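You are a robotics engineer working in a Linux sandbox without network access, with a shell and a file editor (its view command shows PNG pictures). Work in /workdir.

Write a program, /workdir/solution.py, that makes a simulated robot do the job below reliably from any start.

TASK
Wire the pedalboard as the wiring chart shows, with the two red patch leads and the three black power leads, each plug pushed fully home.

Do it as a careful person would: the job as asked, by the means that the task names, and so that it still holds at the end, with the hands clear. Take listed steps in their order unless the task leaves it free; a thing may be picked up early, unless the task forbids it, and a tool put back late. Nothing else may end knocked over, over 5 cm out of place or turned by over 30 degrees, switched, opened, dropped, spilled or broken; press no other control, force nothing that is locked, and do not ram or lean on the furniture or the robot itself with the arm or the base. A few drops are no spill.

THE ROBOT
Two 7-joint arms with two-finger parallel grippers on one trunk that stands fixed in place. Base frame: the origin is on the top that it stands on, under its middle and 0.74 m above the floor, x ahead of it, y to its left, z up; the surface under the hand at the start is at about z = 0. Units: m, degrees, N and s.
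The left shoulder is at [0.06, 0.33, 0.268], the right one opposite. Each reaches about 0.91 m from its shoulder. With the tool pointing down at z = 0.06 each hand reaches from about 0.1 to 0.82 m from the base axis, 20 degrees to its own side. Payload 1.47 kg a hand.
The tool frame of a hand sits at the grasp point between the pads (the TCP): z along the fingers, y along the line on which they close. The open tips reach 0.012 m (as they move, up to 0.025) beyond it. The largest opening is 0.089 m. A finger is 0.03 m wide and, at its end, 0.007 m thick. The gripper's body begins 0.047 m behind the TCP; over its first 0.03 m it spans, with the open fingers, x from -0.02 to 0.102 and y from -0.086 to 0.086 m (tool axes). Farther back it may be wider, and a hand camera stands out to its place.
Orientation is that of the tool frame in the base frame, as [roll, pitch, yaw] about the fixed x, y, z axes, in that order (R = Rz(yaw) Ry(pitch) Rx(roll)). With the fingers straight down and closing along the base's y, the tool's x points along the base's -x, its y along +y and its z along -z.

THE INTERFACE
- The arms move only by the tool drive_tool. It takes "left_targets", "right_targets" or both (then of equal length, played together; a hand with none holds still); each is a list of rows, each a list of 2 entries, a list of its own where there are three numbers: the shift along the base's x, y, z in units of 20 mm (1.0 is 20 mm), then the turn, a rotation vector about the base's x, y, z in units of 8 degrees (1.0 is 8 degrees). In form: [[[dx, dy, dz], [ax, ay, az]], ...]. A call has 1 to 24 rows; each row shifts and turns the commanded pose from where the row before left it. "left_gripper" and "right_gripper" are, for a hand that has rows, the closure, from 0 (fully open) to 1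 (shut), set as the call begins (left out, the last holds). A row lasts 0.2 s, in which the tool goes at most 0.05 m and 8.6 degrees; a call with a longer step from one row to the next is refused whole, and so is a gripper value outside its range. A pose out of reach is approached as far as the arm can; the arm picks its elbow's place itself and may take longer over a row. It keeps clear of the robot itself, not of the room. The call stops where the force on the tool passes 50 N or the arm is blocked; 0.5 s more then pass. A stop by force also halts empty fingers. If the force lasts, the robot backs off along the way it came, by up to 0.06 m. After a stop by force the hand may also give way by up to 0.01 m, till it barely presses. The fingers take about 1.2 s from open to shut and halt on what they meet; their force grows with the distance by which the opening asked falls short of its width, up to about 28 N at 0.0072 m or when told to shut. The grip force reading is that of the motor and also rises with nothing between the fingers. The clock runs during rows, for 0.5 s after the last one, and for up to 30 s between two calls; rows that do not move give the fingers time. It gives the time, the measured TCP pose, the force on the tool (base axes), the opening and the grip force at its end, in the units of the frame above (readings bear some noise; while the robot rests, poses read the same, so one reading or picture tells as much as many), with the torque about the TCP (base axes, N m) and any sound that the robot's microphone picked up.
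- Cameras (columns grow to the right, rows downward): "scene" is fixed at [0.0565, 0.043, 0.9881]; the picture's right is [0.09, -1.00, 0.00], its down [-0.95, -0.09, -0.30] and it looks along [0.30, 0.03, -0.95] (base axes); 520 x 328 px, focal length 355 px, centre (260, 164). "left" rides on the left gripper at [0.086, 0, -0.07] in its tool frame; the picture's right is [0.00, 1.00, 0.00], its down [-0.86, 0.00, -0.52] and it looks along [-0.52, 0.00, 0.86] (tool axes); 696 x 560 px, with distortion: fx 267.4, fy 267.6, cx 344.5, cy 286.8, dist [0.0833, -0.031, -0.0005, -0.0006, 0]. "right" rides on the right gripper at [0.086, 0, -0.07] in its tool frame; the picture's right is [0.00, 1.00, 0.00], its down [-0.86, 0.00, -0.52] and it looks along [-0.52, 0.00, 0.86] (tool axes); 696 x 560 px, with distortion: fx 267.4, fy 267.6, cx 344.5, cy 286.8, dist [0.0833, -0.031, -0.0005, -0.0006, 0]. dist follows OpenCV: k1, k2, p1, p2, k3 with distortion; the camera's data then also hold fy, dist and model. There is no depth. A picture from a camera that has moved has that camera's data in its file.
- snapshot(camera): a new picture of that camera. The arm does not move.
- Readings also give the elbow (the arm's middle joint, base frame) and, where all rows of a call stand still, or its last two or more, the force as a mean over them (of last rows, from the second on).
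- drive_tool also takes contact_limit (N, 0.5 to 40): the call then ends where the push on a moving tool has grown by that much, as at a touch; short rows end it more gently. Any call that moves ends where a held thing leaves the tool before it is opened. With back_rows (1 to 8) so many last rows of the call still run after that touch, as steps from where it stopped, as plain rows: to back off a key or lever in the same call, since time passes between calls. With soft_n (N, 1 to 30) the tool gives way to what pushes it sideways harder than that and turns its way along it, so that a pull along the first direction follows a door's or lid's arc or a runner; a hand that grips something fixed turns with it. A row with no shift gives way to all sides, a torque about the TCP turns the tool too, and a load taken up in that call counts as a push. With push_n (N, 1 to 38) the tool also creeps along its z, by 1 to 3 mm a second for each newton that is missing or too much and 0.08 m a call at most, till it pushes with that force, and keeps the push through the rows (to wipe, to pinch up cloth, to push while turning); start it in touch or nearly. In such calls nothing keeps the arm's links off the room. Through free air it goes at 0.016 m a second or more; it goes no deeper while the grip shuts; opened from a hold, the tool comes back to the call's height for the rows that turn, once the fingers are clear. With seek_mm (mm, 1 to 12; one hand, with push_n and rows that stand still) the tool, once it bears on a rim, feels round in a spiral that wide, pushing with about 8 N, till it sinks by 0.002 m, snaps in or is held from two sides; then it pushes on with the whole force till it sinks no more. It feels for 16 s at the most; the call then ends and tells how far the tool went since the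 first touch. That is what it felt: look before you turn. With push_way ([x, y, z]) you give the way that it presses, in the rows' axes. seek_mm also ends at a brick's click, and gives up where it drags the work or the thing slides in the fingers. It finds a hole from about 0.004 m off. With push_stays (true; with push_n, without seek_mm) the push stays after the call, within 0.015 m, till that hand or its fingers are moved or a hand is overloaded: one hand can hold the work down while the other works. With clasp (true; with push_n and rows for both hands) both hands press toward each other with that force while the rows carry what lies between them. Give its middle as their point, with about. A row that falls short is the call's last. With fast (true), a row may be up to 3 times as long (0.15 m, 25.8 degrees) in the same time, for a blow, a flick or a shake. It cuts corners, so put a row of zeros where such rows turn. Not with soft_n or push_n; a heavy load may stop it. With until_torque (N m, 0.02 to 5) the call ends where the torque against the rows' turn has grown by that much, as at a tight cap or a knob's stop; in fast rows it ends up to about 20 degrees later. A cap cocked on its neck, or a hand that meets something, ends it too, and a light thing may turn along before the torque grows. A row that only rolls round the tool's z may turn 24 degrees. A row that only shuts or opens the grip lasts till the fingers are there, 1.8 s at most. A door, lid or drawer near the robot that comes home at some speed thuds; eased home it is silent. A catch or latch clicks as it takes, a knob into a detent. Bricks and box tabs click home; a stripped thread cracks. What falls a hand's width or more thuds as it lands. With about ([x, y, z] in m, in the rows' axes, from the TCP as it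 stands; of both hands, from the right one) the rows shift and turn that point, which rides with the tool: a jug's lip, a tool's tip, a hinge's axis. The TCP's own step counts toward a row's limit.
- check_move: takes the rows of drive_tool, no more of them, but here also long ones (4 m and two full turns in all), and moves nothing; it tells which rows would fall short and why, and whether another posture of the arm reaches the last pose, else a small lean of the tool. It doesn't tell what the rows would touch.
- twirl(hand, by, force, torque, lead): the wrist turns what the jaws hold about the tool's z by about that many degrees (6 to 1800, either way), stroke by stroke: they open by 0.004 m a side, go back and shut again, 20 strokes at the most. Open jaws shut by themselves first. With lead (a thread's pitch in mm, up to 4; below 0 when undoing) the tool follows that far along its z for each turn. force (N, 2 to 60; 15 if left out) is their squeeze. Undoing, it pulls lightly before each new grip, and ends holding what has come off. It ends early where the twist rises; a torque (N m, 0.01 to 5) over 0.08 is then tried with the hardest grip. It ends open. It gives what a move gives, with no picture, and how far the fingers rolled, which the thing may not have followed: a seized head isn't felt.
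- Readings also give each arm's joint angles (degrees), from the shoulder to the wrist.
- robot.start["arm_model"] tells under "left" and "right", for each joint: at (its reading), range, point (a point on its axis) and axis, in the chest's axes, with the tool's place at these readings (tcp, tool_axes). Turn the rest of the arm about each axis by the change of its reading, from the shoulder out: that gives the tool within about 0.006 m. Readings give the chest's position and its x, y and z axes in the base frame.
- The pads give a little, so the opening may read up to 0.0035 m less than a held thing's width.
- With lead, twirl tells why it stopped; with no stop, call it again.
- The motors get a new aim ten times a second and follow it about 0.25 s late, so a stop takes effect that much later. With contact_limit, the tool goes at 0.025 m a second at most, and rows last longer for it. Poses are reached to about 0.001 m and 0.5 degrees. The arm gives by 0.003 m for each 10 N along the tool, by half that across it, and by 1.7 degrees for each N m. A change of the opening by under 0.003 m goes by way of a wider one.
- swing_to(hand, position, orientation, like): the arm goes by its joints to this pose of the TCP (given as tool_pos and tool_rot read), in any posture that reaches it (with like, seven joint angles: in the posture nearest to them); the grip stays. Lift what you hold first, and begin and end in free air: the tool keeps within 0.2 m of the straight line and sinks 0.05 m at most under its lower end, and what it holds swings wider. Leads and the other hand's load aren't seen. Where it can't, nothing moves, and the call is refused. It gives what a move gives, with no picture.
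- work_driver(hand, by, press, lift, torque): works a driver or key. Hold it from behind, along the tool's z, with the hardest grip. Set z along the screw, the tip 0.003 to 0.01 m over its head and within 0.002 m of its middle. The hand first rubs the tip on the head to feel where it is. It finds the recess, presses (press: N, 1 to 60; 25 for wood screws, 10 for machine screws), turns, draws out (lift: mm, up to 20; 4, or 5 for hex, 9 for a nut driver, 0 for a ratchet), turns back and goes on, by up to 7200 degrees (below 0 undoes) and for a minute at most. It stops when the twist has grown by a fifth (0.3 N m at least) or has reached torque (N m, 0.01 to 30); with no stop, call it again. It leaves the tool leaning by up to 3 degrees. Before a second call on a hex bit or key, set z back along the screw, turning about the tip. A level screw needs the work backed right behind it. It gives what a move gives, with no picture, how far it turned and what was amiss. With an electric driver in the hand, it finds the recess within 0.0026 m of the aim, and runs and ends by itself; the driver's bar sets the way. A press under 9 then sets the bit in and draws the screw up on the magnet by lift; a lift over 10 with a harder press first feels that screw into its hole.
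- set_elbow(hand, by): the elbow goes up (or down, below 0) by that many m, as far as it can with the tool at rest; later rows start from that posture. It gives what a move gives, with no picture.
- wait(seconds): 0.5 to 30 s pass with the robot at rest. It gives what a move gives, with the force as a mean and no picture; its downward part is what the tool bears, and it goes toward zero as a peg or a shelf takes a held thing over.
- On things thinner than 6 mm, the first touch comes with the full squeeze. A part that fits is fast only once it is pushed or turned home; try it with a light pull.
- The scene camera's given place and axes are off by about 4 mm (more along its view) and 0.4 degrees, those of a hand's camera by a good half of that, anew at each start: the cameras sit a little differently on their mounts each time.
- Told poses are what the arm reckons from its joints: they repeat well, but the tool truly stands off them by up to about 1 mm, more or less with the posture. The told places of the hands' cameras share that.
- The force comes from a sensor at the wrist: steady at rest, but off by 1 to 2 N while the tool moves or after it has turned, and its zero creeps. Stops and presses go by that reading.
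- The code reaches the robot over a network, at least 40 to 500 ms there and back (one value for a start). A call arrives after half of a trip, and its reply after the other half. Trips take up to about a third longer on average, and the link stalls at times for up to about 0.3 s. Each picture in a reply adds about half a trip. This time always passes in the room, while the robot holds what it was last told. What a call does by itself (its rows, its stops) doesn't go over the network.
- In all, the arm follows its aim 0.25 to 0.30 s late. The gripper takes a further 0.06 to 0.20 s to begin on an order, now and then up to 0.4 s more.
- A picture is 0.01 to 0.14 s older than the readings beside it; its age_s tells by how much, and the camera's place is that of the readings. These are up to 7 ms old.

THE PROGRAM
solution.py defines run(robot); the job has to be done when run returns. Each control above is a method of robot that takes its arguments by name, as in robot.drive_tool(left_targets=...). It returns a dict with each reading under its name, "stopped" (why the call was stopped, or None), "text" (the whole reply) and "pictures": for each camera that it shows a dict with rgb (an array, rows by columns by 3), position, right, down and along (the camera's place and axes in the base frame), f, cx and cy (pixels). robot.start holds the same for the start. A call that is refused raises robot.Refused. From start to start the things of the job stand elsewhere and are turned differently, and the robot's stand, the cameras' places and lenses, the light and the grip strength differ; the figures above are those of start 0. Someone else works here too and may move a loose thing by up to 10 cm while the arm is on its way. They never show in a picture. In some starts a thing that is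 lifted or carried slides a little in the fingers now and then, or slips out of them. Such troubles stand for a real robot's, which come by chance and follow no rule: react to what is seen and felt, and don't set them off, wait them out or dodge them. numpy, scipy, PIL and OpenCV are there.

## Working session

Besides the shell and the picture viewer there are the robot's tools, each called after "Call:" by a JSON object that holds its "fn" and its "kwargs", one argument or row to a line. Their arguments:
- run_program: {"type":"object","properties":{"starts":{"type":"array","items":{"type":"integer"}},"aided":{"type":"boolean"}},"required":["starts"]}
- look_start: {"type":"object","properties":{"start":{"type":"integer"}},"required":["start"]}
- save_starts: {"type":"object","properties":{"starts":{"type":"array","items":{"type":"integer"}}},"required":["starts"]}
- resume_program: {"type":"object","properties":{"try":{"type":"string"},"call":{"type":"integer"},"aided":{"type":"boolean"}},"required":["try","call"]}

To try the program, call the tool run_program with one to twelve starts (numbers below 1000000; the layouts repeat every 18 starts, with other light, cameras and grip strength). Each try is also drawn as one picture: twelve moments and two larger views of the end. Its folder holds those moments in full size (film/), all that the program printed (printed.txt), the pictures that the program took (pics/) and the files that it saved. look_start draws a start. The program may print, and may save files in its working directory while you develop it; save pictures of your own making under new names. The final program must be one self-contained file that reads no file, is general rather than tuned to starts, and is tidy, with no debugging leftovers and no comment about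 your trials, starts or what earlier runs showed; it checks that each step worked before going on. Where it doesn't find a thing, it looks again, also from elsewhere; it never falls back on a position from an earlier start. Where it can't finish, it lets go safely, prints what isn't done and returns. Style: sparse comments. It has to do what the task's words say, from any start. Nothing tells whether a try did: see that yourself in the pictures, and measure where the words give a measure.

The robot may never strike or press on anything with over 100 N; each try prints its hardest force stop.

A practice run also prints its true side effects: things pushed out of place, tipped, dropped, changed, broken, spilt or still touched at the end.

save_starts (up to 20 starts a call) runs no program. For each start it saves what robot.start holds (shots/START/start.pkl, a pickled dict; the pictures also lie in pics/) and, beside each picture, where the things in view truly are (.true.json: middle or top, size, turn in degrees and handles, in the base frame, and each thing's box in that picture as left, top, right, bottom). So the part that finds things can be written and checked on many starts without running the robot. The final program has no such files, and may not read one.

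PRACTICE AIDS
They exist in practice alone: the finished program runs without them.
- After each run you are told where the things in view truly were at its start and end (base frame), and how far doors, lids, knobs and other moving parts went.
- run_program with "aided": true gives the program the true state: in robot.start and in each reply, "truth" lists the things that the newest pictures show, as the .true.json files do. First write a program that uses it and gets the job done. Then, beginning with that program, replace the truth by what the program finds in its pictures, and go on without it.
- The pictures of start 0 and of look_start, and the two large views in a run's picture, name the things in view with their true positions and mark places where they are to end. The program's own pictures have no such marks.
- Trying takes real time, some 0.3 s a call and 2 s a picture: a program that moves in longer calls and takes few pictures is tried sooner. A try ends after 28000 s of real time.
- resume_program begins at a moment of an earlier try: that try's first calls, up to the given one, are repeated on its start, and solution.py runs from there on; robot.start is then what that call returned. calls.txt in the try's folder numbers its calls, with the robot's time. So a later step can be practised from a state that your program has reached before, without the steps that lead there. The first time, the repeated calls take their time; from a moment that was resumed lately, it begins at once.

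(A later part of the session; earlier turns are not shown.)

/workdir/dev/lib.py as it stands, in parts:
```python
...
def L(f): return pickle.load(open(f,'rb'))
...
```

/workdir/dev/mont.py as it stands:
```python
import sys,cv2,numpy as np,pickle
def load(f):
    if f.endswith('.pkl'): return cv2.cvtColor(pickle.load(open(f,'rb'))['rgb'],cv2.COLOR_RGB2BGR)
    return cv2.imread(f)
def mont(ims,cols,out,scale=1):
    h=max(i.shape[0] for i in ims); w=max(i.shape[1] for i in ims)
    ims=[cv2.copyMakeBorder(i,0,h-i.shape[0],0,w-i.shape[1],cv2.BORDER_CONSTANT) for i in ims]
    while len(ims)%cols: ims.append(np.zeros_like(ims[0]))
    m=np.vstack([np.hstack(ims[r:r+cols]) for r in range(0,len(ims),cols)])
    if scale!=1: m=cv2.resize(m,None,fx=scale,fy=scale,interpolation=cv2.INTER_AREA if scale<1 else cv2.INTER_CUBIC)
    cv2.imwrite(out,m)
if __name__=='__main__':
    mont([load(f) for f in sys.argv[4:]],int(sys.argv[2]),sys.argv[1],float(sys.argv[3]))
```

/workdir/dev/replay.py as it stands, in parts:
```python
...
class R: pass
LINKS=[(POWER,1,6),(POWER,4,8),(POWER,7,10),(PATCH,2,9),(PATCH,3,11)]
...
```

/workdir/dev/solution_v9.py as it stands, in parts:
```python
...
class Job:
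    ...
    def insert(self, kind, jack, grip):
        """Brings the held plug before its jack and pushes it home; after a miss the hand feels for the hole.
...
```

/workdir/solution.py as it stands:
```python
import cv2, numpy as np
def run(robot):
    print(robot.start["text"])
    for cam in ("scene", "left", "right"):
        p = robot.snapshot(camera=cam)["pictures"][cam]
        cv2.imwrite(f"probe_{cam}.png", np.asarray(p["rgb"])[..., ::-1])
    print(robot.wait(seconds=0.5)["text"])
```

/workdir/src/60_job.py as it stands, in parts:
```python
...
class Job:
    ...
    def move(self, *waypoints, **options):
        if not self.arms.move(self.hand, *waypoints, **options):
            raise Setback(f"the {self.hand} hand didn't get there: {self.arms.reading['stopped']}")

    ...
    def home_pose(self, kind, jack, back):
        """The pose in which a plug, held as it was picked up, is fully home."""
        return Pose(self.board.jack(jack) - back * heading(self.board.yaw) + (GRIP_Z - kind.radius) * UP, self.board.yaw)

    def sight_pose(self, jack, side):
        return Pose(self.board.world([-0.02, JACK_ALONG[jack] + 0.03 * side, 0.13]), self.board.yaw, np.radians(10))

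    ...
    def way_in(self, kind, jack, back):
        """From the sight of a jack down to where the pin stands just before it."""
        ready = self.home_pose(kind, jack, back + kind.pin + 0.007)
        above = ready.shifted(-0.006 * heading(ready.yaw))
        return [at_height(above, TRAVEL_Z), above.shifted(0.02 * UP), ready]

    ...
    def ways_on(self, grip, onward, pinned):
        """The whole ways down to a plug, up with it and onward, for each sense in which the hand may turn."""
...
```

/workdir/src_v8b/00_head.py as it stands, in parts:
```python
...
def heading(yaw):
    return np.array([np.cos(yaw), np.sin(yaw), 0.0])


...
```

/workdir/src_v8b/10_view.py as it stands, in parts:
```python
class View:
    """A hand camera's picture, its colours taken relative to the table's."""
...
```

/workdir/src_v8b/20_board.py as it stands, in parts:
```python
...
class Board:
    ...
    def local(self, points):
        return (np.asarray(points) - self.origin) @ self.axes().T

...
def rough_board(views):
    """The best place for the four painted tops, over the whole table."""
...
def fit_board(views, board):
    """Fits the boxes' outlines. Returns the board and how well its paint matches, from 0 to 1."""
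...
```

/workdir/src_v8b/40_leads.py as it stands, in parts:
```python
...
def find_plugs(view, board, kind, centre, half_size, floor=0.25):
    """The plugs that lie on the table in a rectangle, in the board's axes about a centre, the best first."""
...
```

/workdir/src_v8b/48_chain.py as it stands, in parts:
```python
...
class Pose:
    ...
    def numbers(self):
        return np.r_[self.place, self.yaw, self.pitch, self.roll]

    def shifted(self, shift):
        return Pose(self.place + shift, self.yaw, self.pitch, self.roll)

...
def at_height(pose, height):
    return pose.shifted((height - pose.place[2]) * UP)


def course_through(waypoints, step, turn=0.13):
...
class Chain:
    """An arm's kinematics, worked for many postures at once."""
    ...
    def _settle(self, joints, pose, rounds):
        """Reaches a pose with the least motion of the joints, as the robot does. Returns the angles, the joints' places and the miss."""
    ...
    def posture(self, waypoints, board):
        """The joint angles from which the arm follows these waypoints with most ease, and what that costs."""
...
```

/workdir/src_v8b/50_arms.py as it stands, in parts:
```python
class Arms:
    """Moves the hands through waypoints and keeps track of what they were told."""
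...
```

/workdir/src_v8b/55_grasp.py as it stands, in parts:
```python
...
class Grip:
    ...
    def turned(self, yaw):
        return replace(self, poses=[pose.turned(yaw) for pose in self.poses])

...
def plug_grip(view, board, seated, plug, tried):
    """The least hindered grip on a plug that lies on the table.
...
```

```bash
cd /workdir && cp dev/solution_v9.py solution.py && ls runs/033_start1020 && python - <<'E'
import cv2,sys
sys.path.insert(0,'dev')
from mont import mont
d='runs/033_start1020/'
f=cv2.imread(d+'film.png')[600:]
s=cv2.resize(cv2.imread(d+'probe_scene.png'),None,fx=1.3,fy=1.3)
l=cv2.imread(d+'probe_left.png')
mont([s,l,f[:,:640],cv2.imread(d+'probe_right.png')],2,'v/a.png')
E
python - <<'E'
import pickle,numpy as np
s=pickle.load(open('/workdir/shots/12/start.pkl','rb'))
print(s['arm_model']['right'])
E
```

```text
calls.txt
film
film.png
pics
printed.txt
probe_left.png
probe_right.png
probe_scene.png
solution.py
{'at': [9.48, 15.05, 27.72, 80.64, -6.96, 85.99, -143.16], 'range': [[-175.0, 175.0], [-116.0, 118.0], [-175.0, 175.0], [-3.0, 181.0], [-175.0, 175.0], [-95.0, 178.0], [-175.0, 175.0]], 'point': [[0.06, -0.33, 0.0], [0.06, -0.33, 0.0], [0.135, -0.3175, 0.283], [0.1753, -0.286, 0.2709], [0.4585, -0.0853, 0.3237], [0.4585, -0.0853, 0.3237], [0.5194, -0.0397, 0.2268]], 'axis': [[0.0, 0.0, 1.0], [-0.1647, 0.9863, 0.0], [0.2561, 0.0428, 0.9657], [-0.5889, 0.7992, 0.1208], [0.798, 0.5986, -0.0698], [-0.6, 0.8, -0.0001], [0.0002, 0.0, -1.0]], 'slides': [False, False, False, False, False, False, False], 'tcp': [0.5194, -0.0397, 0.077], 'tool_axes': [[-1.0, -0.0005, -0.0002], [-0.0005, 1.0, 0.0], [0.0002, 0.0, -1.0]]}
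```

View /workdir/v/a.png

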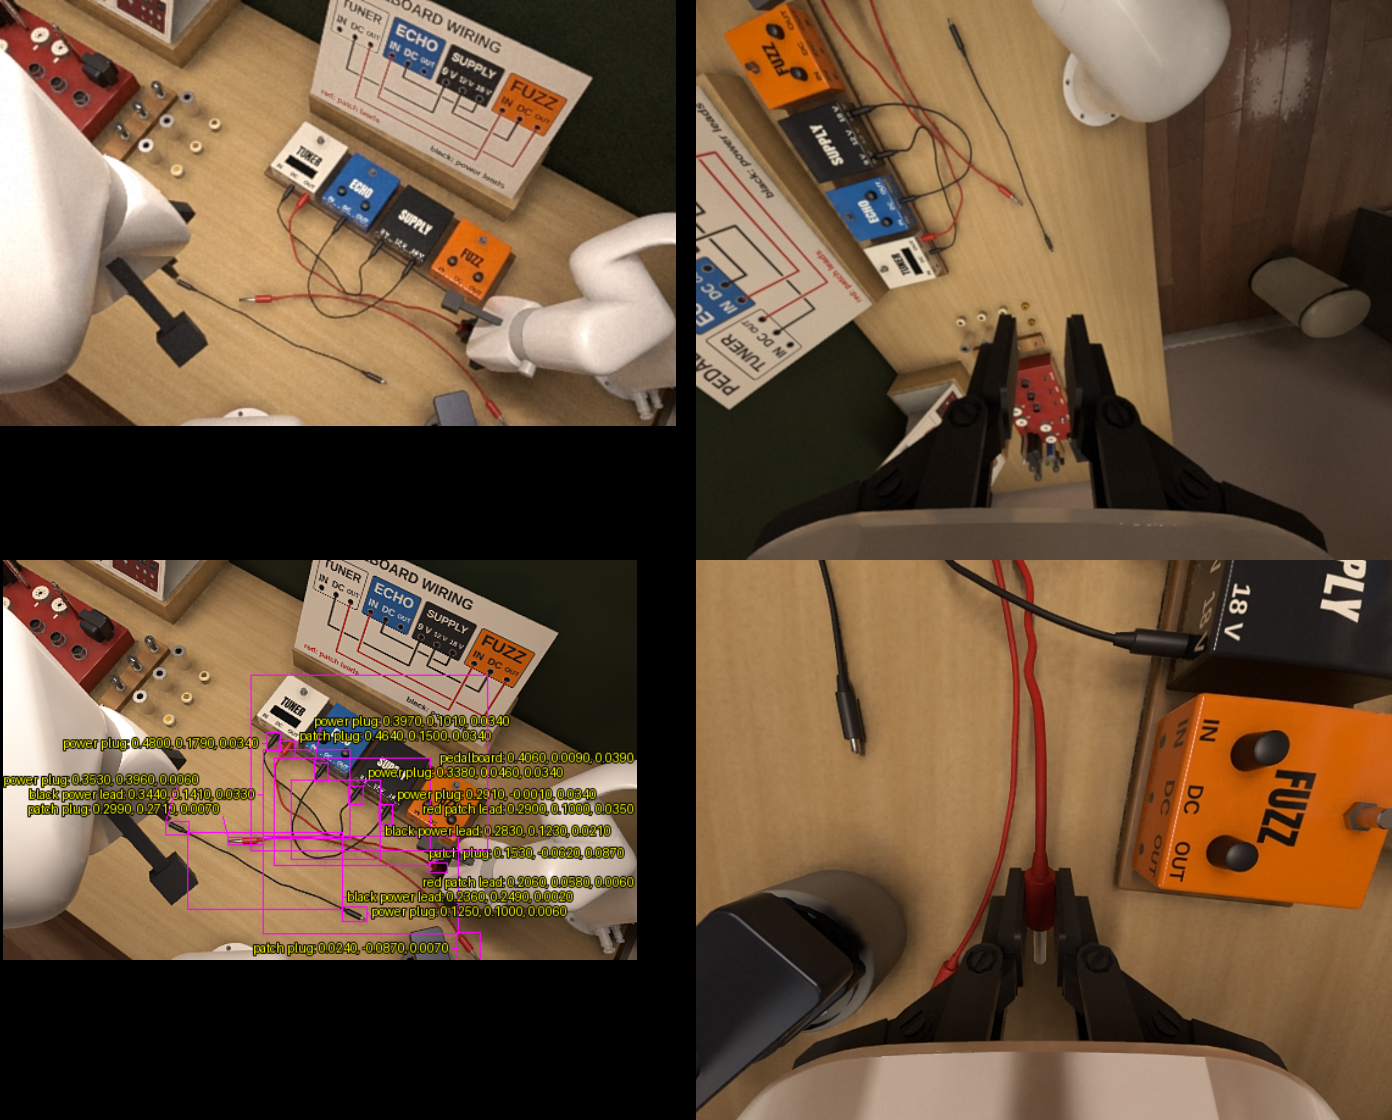

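```bash
cd /workdir && cat > dev/t_elbow.py <<'E'
exec(open('/workdir/dev/replay.py').read())
def JV(n,gap=0.0216,d='runs/030_start1020/pics/'):
    j=json.load(open(d+n+'.json')); j['rgb']=cv2.imread(d+n+'.png')[...,::-1]
    return View(j,gap),j
v,j=JV('366_right'); print({k:x for k,x in j.items() if k!='rgb'})
r=R(); r.start=L('shots/12/start.pkl'); J=Job(r)
J.board,m=fit_board([v],rough_board([v])); print(J.board,np.degrees(J.board.yaw),m)
B=J.board
print('elbow local',B.local([0.113,-0.491,0.513]),'chart',B.local([0.558,-0.097,0.19]))
J.links=LINKS; J.seated={1:POWER,6:POWER,4:POWER,8:POWER,2:PATCH}; J.views=[v]; J.hand='right'
c,_=JV('368_right')
ps=find_plugs(c,B,PATCH,c.place,(0.04,0.04)); p=min(ps,key=lambda p:np.linalg.norm((p.middle-c.place)[:2])); print(p.middle,np.degrees(p.yaw))
g=plug_grip(c,B,J.seated,p,[]); print(g.tilt,g.risk,len(g.poses),[np.round(q.numbers(),3) for q in g.poses])
jack=9;kind=PATCH
onward=[J.sight_pose(jack,1),*J.way_in(kind,jack,0.024),J.home_pose(kind,jack,0.01)]
for way in J.ways_on(g,onward,False):
  for hand in HANDS:
    ch=J.arms.chains[hand]; jo,cost=ch.posture(way,B); print(hand,round(np.degrees(way[0].yaw)),np.degrees(jo).round(),cost)
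    if cost<10:
        jj=jo[None]
        for pose in course_through(way,0.04,0.2):
            jj,pl,ms=ch._settle(jj,pose,3); print(np.round(pose.numbers(),3),np.degrees(jj[0]).round(),pl[0,3].round(3),B.local(pl[0,3])[0].round(3))
E
python dev/t_elbow.py
```

```text
{'position': [0.3219, 0.09, 0.3416], 'right': [0.7165, 0.6976, 0.0036], 'down': [0.6933, -0.7127, 0.1063], 'along': [0.0767, -0.0737, -0.9943], 'f': 267.4, 'cx': 344.5, 'cy': 286.8, 'fy': 267.6, 'dist': [0.0833, -0.031, -0.0005, -0.0006, 0], 'model': 'radial', 'age_s': 0.082}
Board(origin=array([0.36226006, 0.05285239, 0.        ]), yaw=np.float64(-0.8113963284827671)) -46.489585134473145 0.7645237248643
elbow local [ 0.22281636 -0.55521066  0.513     ] chart [0.24344462 0.0387889  0.19      ]
[ 0.10333369 -0.06748388  0.007     ] -138.99732385852104
0.4 0.5178234 5 [array([ 0.109, -0.068,  0.029, -2.426,  0.   , -0.175]), array([ 0.113, -0.072,  0.029, -2.426,  0.   , -0.175]), array([ 0.116, -0.076,  0.029, -2.426,  0.   , -0.175]), array([ 0.12 , -0.08 ,  0.029, -2.426,  0.   , -0.175]), array([ 0.12 , -0.081,  0.026, -2.426,  0.   , -0.   ])]
left -139 [ 67.  -2.  14. 129.   6.  61. 118.] 11.055718988854416
right -139 [ 36. -52.  36. 163.  42.  65.   1.] 2.105850709704214
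[ 0.109 -0.068  0.16  -2.426  0.    -0.175] [ 36. -52.  36. 163.  42.  65.   1.] [-0.125 -0.425  0.481] 0.011
[ 0.109 -0.068  0.127 -2.426  0.    -0.175] [ 36. -48.  40. 167.  46.  58.  -1.] [-0.114 -0.416  0.494] 0.012
[ 0.109 -0.068  0.095 -2.426  0.    -0.175] [ 36. -41.  45. 169.  51.  50.  -3.] [-0.096 -0.399  0.512] 0.012
[ 0.109 -0.068  0.062 -2.426  0.    -0.175] [ 35. -32.  50. 170.  56.  39.  -6.] [-0.067 -0.37   0.534] 0.011
[ 0.109 -0.068  0.029 -2.426  0.    -0.175] [ 32. -19.  55. 170.  60.  26. -10.] [-0.021 -0.33   0.554] 0.014
[ 0.113 -0.072  0.029 -2.426  0.    -0.175] [ 32. -20.  54. 170.  61.  27. -11.] [-0.023 -0.332  0.554] 0.014
[ 0.116 -0.076  0.029 -2.426  0.    -0.175] [ 32. -20.  54. 171.  61.  27. -12.] [-0.024 -0.333  0.553] 0.014
[ 0.12  -0.08   0.029 -2.426  0.    -0.175] [ 32. -21.  53. 171.  61.  28. -13.] [-0.026 -0.335  0.553] 0.014
[ 0.12  -0.081  0.026 -2.426  0.     0.   ] [ 25. -22.  64. 169.  45.  28.   5.] [-0.04  -0.325  0.548] -0.003
[ 0.125 -0.077  0.046 -2.426  0.     0.   ] [ 27. -28.  59. 168.  44.  36.   4.] [-0.063 -0.343  0.539] -0.006
[ 0.13  -0.073  0.066 -2.426  0.     0.   ] [ 28. -33.  56. 167.  43.  42.   4.] [-0.08  -0.356  0.53 ] -0.008
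[ 0.134 -0.069  0.088 -2.426 -0.2    0.   ] [ 38. -46.  55. 172.  48.  39.   6.] [-0.115 -0.411  0.494] 0.008
[ 0.139 -0.065  0.11  -2.426 -0.4    0.   ] [ 46. -57.  58. 177.  51.  36.  12.] [-0.131 -0.465  0.451] 0.036
[ 0.139 -0.065  0.11  -2.426 -0.4    0.   ] [ 46. -57.  58. 177.  51.  36.  12.] [-0.131 -0.465  0.451] 0.036
[ 0.153 -0.059  0.112 -2.247 -0.336  0.   ] [ 42. -49.  50. 175.  49.  34.  -6.] [-0.115 -0.435  0.484] 0.025
[ 0.168 -0.053  0.114 -2.067 -0.272  0.   ] [ 38. -42.  43. 171.  44.  34. -21.] [-0.094 -0.406  0.511] 0.019
[ 0.182 -0.046  0.117 -1.888 -0.208  0.   ] [ 34. -35.  38. 166.  38.  36. -33.] [-0.071 -0.38   0.53 ] 0.016
[ 0.197 -0.04   0.119 -1.708 -0.145  0.   ] [ 31. -29.  36. 161.  32.  39. -42.] [-0.047 -0.358  0.544] 0.016
[ 0.211 -0.034  0.121 -1.529 -0.081  0.   ] [ 28. -24.  36. 156.  24.  42. -49.] [-0.023 -0.339  0.554] 0.019
[ 0.226 -0.027  0.123 -1.35  -0.017  0.   ] [ 25. -18.  36. 151.  16.  44. -54.] [-0.001 -0.325  0.559] 0.024
[ 0.24  -0.021  0.126 -1.17   0.047  0.   ] [ 24. -14.  37. 147.   9.  46. -59.] [ 0.019 -0.313  0.562] 0.029
[ 0.255 -0.014  0.128 -0.991  0.111  0.   ] [ 23. -10.  38. 143.   1.  48. -64.] [ 0.036 -0.305  0.564] 0.035
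[ 0.269 -0.008  0.13  -0.811  0.175  0.   ] [ 22.  -7.  39. 141.  -6.  48. -68.] [ 0.05  -0.298  0.564] 0.04
[ 0.243 -0.002  0.12  -0.811  0.087  0.   ] [ 24.  -9.  39. 144.   1.  45. -72.] [ 0.041 -0.303  0.564] 0.036
[ 0.216  0.004  0.11  -0.811  0.     0.   ] [ 27. -10.  38. 147.  10.  41. -76.] [ 0.035 -0.307  0.564] 0.035
[ 0.216  0.004  0.074 -0.811  0.     0.   ] [ 25.  -4.  40. 149.   4.  34. -72.] [ 0.065 -0.29   0.563] 0.044
[ 0.22  -0.     0.054 -0.811  0.     0.   ] [ 24.   0.  40. 150.  -1.  30. -69.] [ 0.085 -0.282  0.561] 0.052
[ 0.237 -0.018  0.054 -0.811  0.     0.   ] [ 22.  -1.  38. 152.   2.  29. -74.] [ 0.08  -0.287  0.562] 0.052
[ 0.254 -0.036  0.054 -0.811  0.     0.   ] [ 21.  -2.  37. 153.   3.  29. -79.] [ 0.077 -0.29   0.562] 0.052
```

```bash
cd /workdir && cat > dev/probe2.py <<'E'


def note(*a): pass
Chain.__init__=lambda *a: None
def run(robot):
    A=Arms(robot); h='right'
    def show(t):
        r=A.reading; print(t,r['time_s'],np.round(A.pose(h).numbers(),3).tolist(),np.round(r[h+'_joint angles']).astype(int).tolist(),r[h+'_elbow'],[l for l in r['text'].split('\n') if 'leant' in l or 'stopped' in l])
    show('start')
    p=A.pose(h); back=-0.012*heading(p.yaw)
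    way=[p,p.shifted(0.04*UP+back),at_height(p,TRAVEL_Z).shifted(2*back).turned(pitch=-0.4)]
    for q in course_through(way,0.02)[1:]:
        A.move(h,q,loaded=True,contact_limit=6); show('row')
    for k in range(2):
        A.reading=robot.set_elbow(hand=h,by=0.03); show('elbow up')
E
cat src/*.py dev/probe2.py > solution.py
```

```text
(no output)
```

Call:
{"fn": "resume_program", "kwargs": {
  "try": "030_start1020",
  "call": 328
}}

```text
start 1020: the program ran to its end; ended at 776 s after 9 calls; force stops 0; side effects: pb lead0 b is still touched; picture: runs/034_start1020/film.png
truly, at the start (base frame, m): red patch lead middle [0.263, 0.08, 0.003]; patch plug middle [0.438, 0.247, 0.007], turned -38.0 degrees; patch plug middle [0.087, -0.086, 0.007], turned 126.0 degrees; red patch lead middle [0.29, 0.191, 0.003]; patch plug middle [0.461, 0.362, 0.007], turned -35.0 degrees; patch plug middle [0.117, 0.021, 0.007], turned 120.0 degrees; black power lead middle [0.327, 0.078, 0.002]; power plug middle [0.456, 0.213, 0.005], turned 136.0 degrees; power plug middle [0.198, -0.057, 0.005], turned -43.0 degrees; black power lead middle [0.325, 0.173, 0.002]; power plug middle [0.456, 0.307, 0.005], turned 135.0 degrees; power plug middle [0.196, 0.039, 0.005], turned -44.0 degrees; black power lead middle [0.238, 0.248, 0.002]; power plug middle [0.353, 0.395, 0.005], turned 142.0 degrees; power plug middle [0.125, 0.099, 0.005], turned -37.0 degrees; wiring chart middle [0.558, -0.097, 0.191], turned -133.0 degrees
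truly, at the end (base frame, m): red patch lead middle [0.288, 0.093, 0.037]; patch plug middle [0.464, 0.15, 0.034], turned -136.0 degrees; patch plug middle [0.14, -0.066, 0.085], turned -165.0 degrees; red patch lead middle [0.206, 0.058, 0.006]; patch plug middle [0.299, 0.271, 0.007], turned -9.0 degrees; patch plug middle [0.024, -0.087, 0.007], turned 113.0 degrees; black power lead middle [0.344, 0.141, 0.033]; power plug middle [0.48, 0.179, 0.034], turned -133.0 degrees; power plug middle [0.338, 0.046, 0.034], turned -149.0 degrees; black power lead middle [0.283, 0.122, 0.022]; power plug middle [0.397, 0.101, 0.034], turned -138.0 degrees; power plug middle [0.291, -0.001, 0.034], turned -135.0 degrees; black power lead middle [0.236, 0.249, 0.002]; power plug middle [0.353, 0.396, 0.006], turned 130.0 degrees; power plug middle [0.125, 0.1, 0.006], turned -34.0 degrees; pedalboard middle [0.406, 0.009, 0.039], turned -136.0 degrees
start 759.8 [0.124, -0.081, 0.026, -2.431, -0.005, -0.002] [32, -18, 54, 170, 37, 25, 10] [-0.0161, -0.3283, 0.5561] []
row 761.4 [0.127, -0.078, 0.04, -2.431, -0.007, -0.002] [34, -23, 52, 169, 37, 30, 10] [-0.032, -0.3411, 0.5511] []
row 763.0 [0.129, -0.076, 0.053, -2.431, -0.007, -0.002] [34, -26, 50, 169, 36, 34, 9] [-0.0437, -0.3529, 0.546] []
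row 764.8 [0.133, -0.073, 0.066, -2.431, -0.005, -0.003] [34, -29, 48, 167, 35, 38, 9] [-0.0542, -0.361, 0.5411] []
row 766.3 [0.135, -0.07, 0.077, -2.433, -0.103, -0.002] [38, -35, 48, 170, 38, 36, 10] [-0.0739, -0.3869, 0.5281] []
row 768.1 [0.138, -0.069, 0.088, -2.435, -0.201, -0.005] [46, -39, 44, 173, 35, 33, 15] [-0.0749, -0.417, 0.519] []
row 770.1 [0.14, -0.067, 0.099, -2.435, -0.304, -0.005] [57, -41, 33, 177, 20, 27, 28] [-0.0521, -0.449, 0.517] []
row 773.0 [0.141, -0.065, 0.107, -2.431, -0.368, 0.0] [104, -44, -32, 175, -58, 41, 80] [0.129, -0.491, 0.509] ['the right forearm leant on something, up to 32 N', 'stopped in row 1 (right hand): the arm was blocked (forearm on something outside); the commanded pose is now the measured one']
elbow up 774.7 [0.141, -0.066, 0.107, -2.429, -0.367, 0.0] [86, -40, -12, 177, -41, 31, 68] [0.0612, -0.482, 0.5238] []
elbow up 776.0 [0.141, -0.065, 0.107, -2.429, -0.368, 0.0] [86, -41, -12, 177, -41, 31, 68] [0.0618, -0.4819, 0.524] []
```

```bash
cd /workdir && cp dev/solution_v9.py solution.py && md5sum solution.py dev/solution_v9.py && ls src dev && wc -l src/* && cat src/48_chain.py
```

```text
feb5a2c1fc67fd3bb77f4dba65216cf5  solution.py
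feb5a2c1fc67fd3bb77f4dba65216cf5  dev/solution_v9.py
dev:
base.py
brief.py
build.sh
depth.py
edit.py
exp.py
exp_pin.py
final.py
geo.py
glint.pkl
glint.py
glint2.pkl
glint2.py
glint3.py
glint4.py
glint5.py
glint6.py
hover.py
judge.py
kin.py
lib.py
mont.py
probe.py
probe2.py
replay.py
sab.py
sab2.py
sab3.py
solution_v7.py
solution_v8.py
solution_v9.py
sum.py
t_elbow.py
wrap.py

src:
00_head.py
10_view.py
20_board.py
30_chart.py
40_leads.py
45_trace.py
48_chain.py
50_arms.py
55_grasp.py
57_plan.py
60_job.py
   76 src/00_head.py
  105 src/10_view.py
  152 src/20_board.py
   65 src/30_chart.py
  167 src/40_leads.py
  138 src/45_trace.py
  108 src/48_chain.py
   81 src/50_arms.py
  177 src/55_grasp.py
   64 src/57_plan.py
  608 src/60_job.py
 1741 total
OUT_OF_REACH = 10


@dataclass
class Pose:
    """A TCP pose. With no pitch or roll the fingers point down and the camera looks towards yaw."""
    place: np.ndarray
    yaw: float
    pitch: float = 0.0
    roll: float = 0.0

    def rotation(self):
        return Rotation.from_euler("ZYX", [self.yaw, -self.pitch, self.roll]) * Rotation.from_euler("y", np.pi)

    def numbers(self):
        return np.r_[self.place, self.yaw, self.pitch, self.roll]

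    def shifted(self, shift):
        return Pose(self.place + shift, self.yaw, self.pitch, self.roll)

    def turned(self, yaw=0.0, pitch=0.0):
        return Pose(self.place, self.yaw + yaw, self.pitch + pitch, self.roll)

    def point(self, in_tool):
        return self.place + self.rotation().apply(in_tool)

    @staticmethod
    def of(numbers):
        return Pose(np.array(numbers[:3]), *numbers[3:])

    @staticmethod
    def putting(in_tool, place, yaw, pitch=0.0, roll=0.0):
        """The pose that brings a point of the tool to a place."""
        pose = Pose(np.zeros(3), yaw, pitch, roll)
        return pose.shifted(place - pose.point(in_tool))


def at_height(pose, height):
    return pose.shifted((height - pose.place[2]) * UP)


def course_through(waypoints, step, turn=0.13):
    course = [waypoints[0]]
    for start, goal in zip(waypoints, waypoints[1:]):
        change = goal.numbers() - start.numbers()
        count = max(1, int(np.ceil(max(np.linalg.norm(change[:3]) / step, np.linalg.norm(change[3:]) / turn))))
        course += [Pose.of(start.numbers() + change * (k + 1) / count) for k in range(count)]
    return course


class Chain:
    """An arm's kinematics, worked for many postures at once."""

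    def __init__(self, start, hand):
        model, chest = start["arm_model"][hand], np.array(start["chest axes"])
        points = start["chest position"] + np.array([*model["point"], model["tcp"]]) @ chest
        self.shoulder, self.links = points[0], np.diff(points, axis=0)
        self.axes = np.array(model["axis"]) @ chest
        self.tool = (np.array(model["tool_axes"]) @ chest).T
        self.at = np.radians(model["at"])
        self.low, self.high = np.radians(model["range"]).T
        self.side = SIDES[hand]

    def _settle(self, joints, pose, rounds):
        """Reaches a pose with the least motion of the joints, as the robot does. Returns the angles, the joints' places and the miss."""
        rotation = pose.rotation().as_matrix()
        for _ in range(rounds):
            steps = Rotation.from_rotvec(((joints - self.at)[..., None] * self.axes).reshape(-1, 3)).as_matrix()
            turns = list(itertools.accumulate(steps.reshape(-1, 7, 3, 3).swapaxes(0, 1), np.matmul))
            links, axes = (np.einsum("knij,kj->nki", turns, vectors) for vectors in (self.links, self.axes))
            ends = self.shoulder + np.cumsum(links, axis=1)
            jacobian = np.concatenate([np.cross(axes, ends[:, -1:] - ends + links), axes], axis=2)
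            twist = Rotation.from_matrix(rotation @ (turns[-1] @ self.tool).swapaxes(1, 2)).as_rotvec()
            miss = np.c_[pose.place - ends[:, -1], twist]
            step = (jacobian @ np.linalg.solve(jacobian.swapaxes(1, 2) @ jacobian + 1e-6 * np.eye(6), miss[..., None]))[..., 0]
            joints = joints + step / np.maximum(np.linalg.norm(step, axis=1, keepdims=True) / 0.4, 1)
        return joints, ends - links, np.linalg.norm(miss, axis=1)

    def _discomfort(self, joints, places, board):
        """High near the joints' ends, with the elbow out to the side, and with the arm near the trunk or behind the board."""
        margin = np.minimum(joints - self.low, self.high - joints).min(axis=-1)
        margin = np.minimum(margin, joints[..., 5] - 0.05)
        elbow, wrist = places[..., 3, :], places[..., 6, :]
        arm, upper = wrist - self.shoulder, elbow - self.shoulder
        aside = np.cross(arm, upper)[..., 2] / np.linalg.norm(arm[..., :2], axis=-1)
        trunk = np.min([np.linalg.norm((elbow + share * (wrist - elbow))[..., :2], axis=-1) for share in (0, 0.35, 0.7, 1)], axis=0)
        cost = ramp(margin, 0.25, 0.05) + 3 * abs(aside) + 0.2 * abs(joints[..., 2]) + ramp(trunk, 0.17, 0.11)
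        barred = (margin < 0.05) | (abs(aside) > 0.22) | (trunk < 0.11)
        if board is not None:
            barred |= board.local(np.stack([elbow, wrist]))[..., 0].max(axis=0) > 0.16
        return cost + OUT_OF_REACH * barred

    def posture(self, waypoints, board):
        """The joint angles from which the arm follows these waypoints with most ease, and what that costs."""
        x, y, _ = waypoints[0].place - self.shoulder
        bearing = self.side * np.arctan2(y, x)
        joints = np.array([(-bearing - swivel, lean, swivel, 2.0, 0, 1.2, self.side * waypoints[0].yaw - bearing - np.pi)
                           for lean in (-0.5, 0, 0.5) for swivel in np.linspace(-1.5, 1.5, 11)])
        states = []
        for pose in course_through(waypoints, 0.04, 0.2):
            states.append(self._settle(states[-1][0] if states else joints, pose, 3 if states else 20))
        joints, places, misses = map(np.array, zip(*states))
        roll = joints[..., 6]
        roll -= 2 * np.pi * np.round((roll.max(axis=0) + roll.min(axis=0)) / (4 * np.pi))
        costs = (self._discomfort(joints, places, board) + OUT_OF_REACH * (misses > 0.002)).max(axis=0)
        return joints[0, np.argmin(costs)], costs.min()
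```

```bash
cd /workdir && cat dev/t_elbow.py && cat dev/build.sh dev/final.py && ls -d */ | head -50
```

```text
exec(open('/workdir/dev/replay.py').read())
def JV(n,gap=0.0216,d='runs/030_start1020/pics/'):
    j=json.load(open(d+n+'.json')); j['rgb']=cv2.imread(d+n+'.png')[...,::-1]
    return View(j,gap),j
v,j=JV('366_right'); print({k:x for k,x in j.items() if k!='rgb'})
r=R(); r.start=L('shots/12/start.pkl'); J=Job(r)
J.board,m=fit_board([v],rough_board([v])); print(J.board,np.degrees(J.board.yaw),m)
B=J.board
print('elbow local',B.local([0.113,-0.491,0.513]),'chart',B.local([0.558,-0.097,0.19]))
J.links=LINKS; J.seated={1:POWER,6:POWER,4:POWER,8:POWER,2:PATCH}; J.views=[v]; J.hand='right'
c,_=JV('368_right')
ps=find_plugs(c,B,PATCH,c.place,(0.04,0.04)); p=min(ps,key=lambda p:np.linalg.norm((p.middle-c.place)[:2])); print(p.middle,np.degrees(p.yaw))
g=plug_grip(c,B,J.seated,p,[]); print(g.tilt,g.risk,len(g.poses),[np.round(q.numbers(),3) for q in g.poses])
jack=9;kind=PATCH
onward=[J.sight_pose(jack,1),*J.way_in(kind,jack,0.024),J.home_pose(kind,jack,0.01)]
for way in J.ways_on(g,onward,False):
  for hand in HANDS:
    ch=J.arms.chains[hand]; jo,cost=ch.posture(way,B); print(hand,round(np.degrees(way[0].yaw)),np.degrees(jo).round(),cost)
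    if cost<10:
        jj=jo[None]
        for pose in course_through(way,0.04,0.2):
            jj,pl,ms=ch._settle(jj,pose,3); print(np.round(pose.numbers(),3),np.degrees(jj[0]).round(),pl[0,3].round(3),B.local(pl[0,3])[0].round(3))
cd /workdir && cat src/*.py dev/wrap.py > solution.py && python -m py_compile solution.py && rm -rf __pycache__
import glob,re,ast
parts=[]
for f in sorted(glob.glob('src/*.py')):
    lines=[l for l in open(f).read().strip('\n').split('\n') if not re.search(r'\bnote\(',l)]
    parts.append('\n'.join(lines))
s='\n\n\n'.join(parts)+'\n'
s=s.replace("except self.robot.Refused as refusal:","except self.robot.Refused:")
ast.parse(s)
open('solution.py','w').write(s)
dev/
pics/
runs/
shots/
src/
src_v1/
src_v2/
src_v3/
src_v4/
src_v6/
src_v8b/
start0/
v/
```

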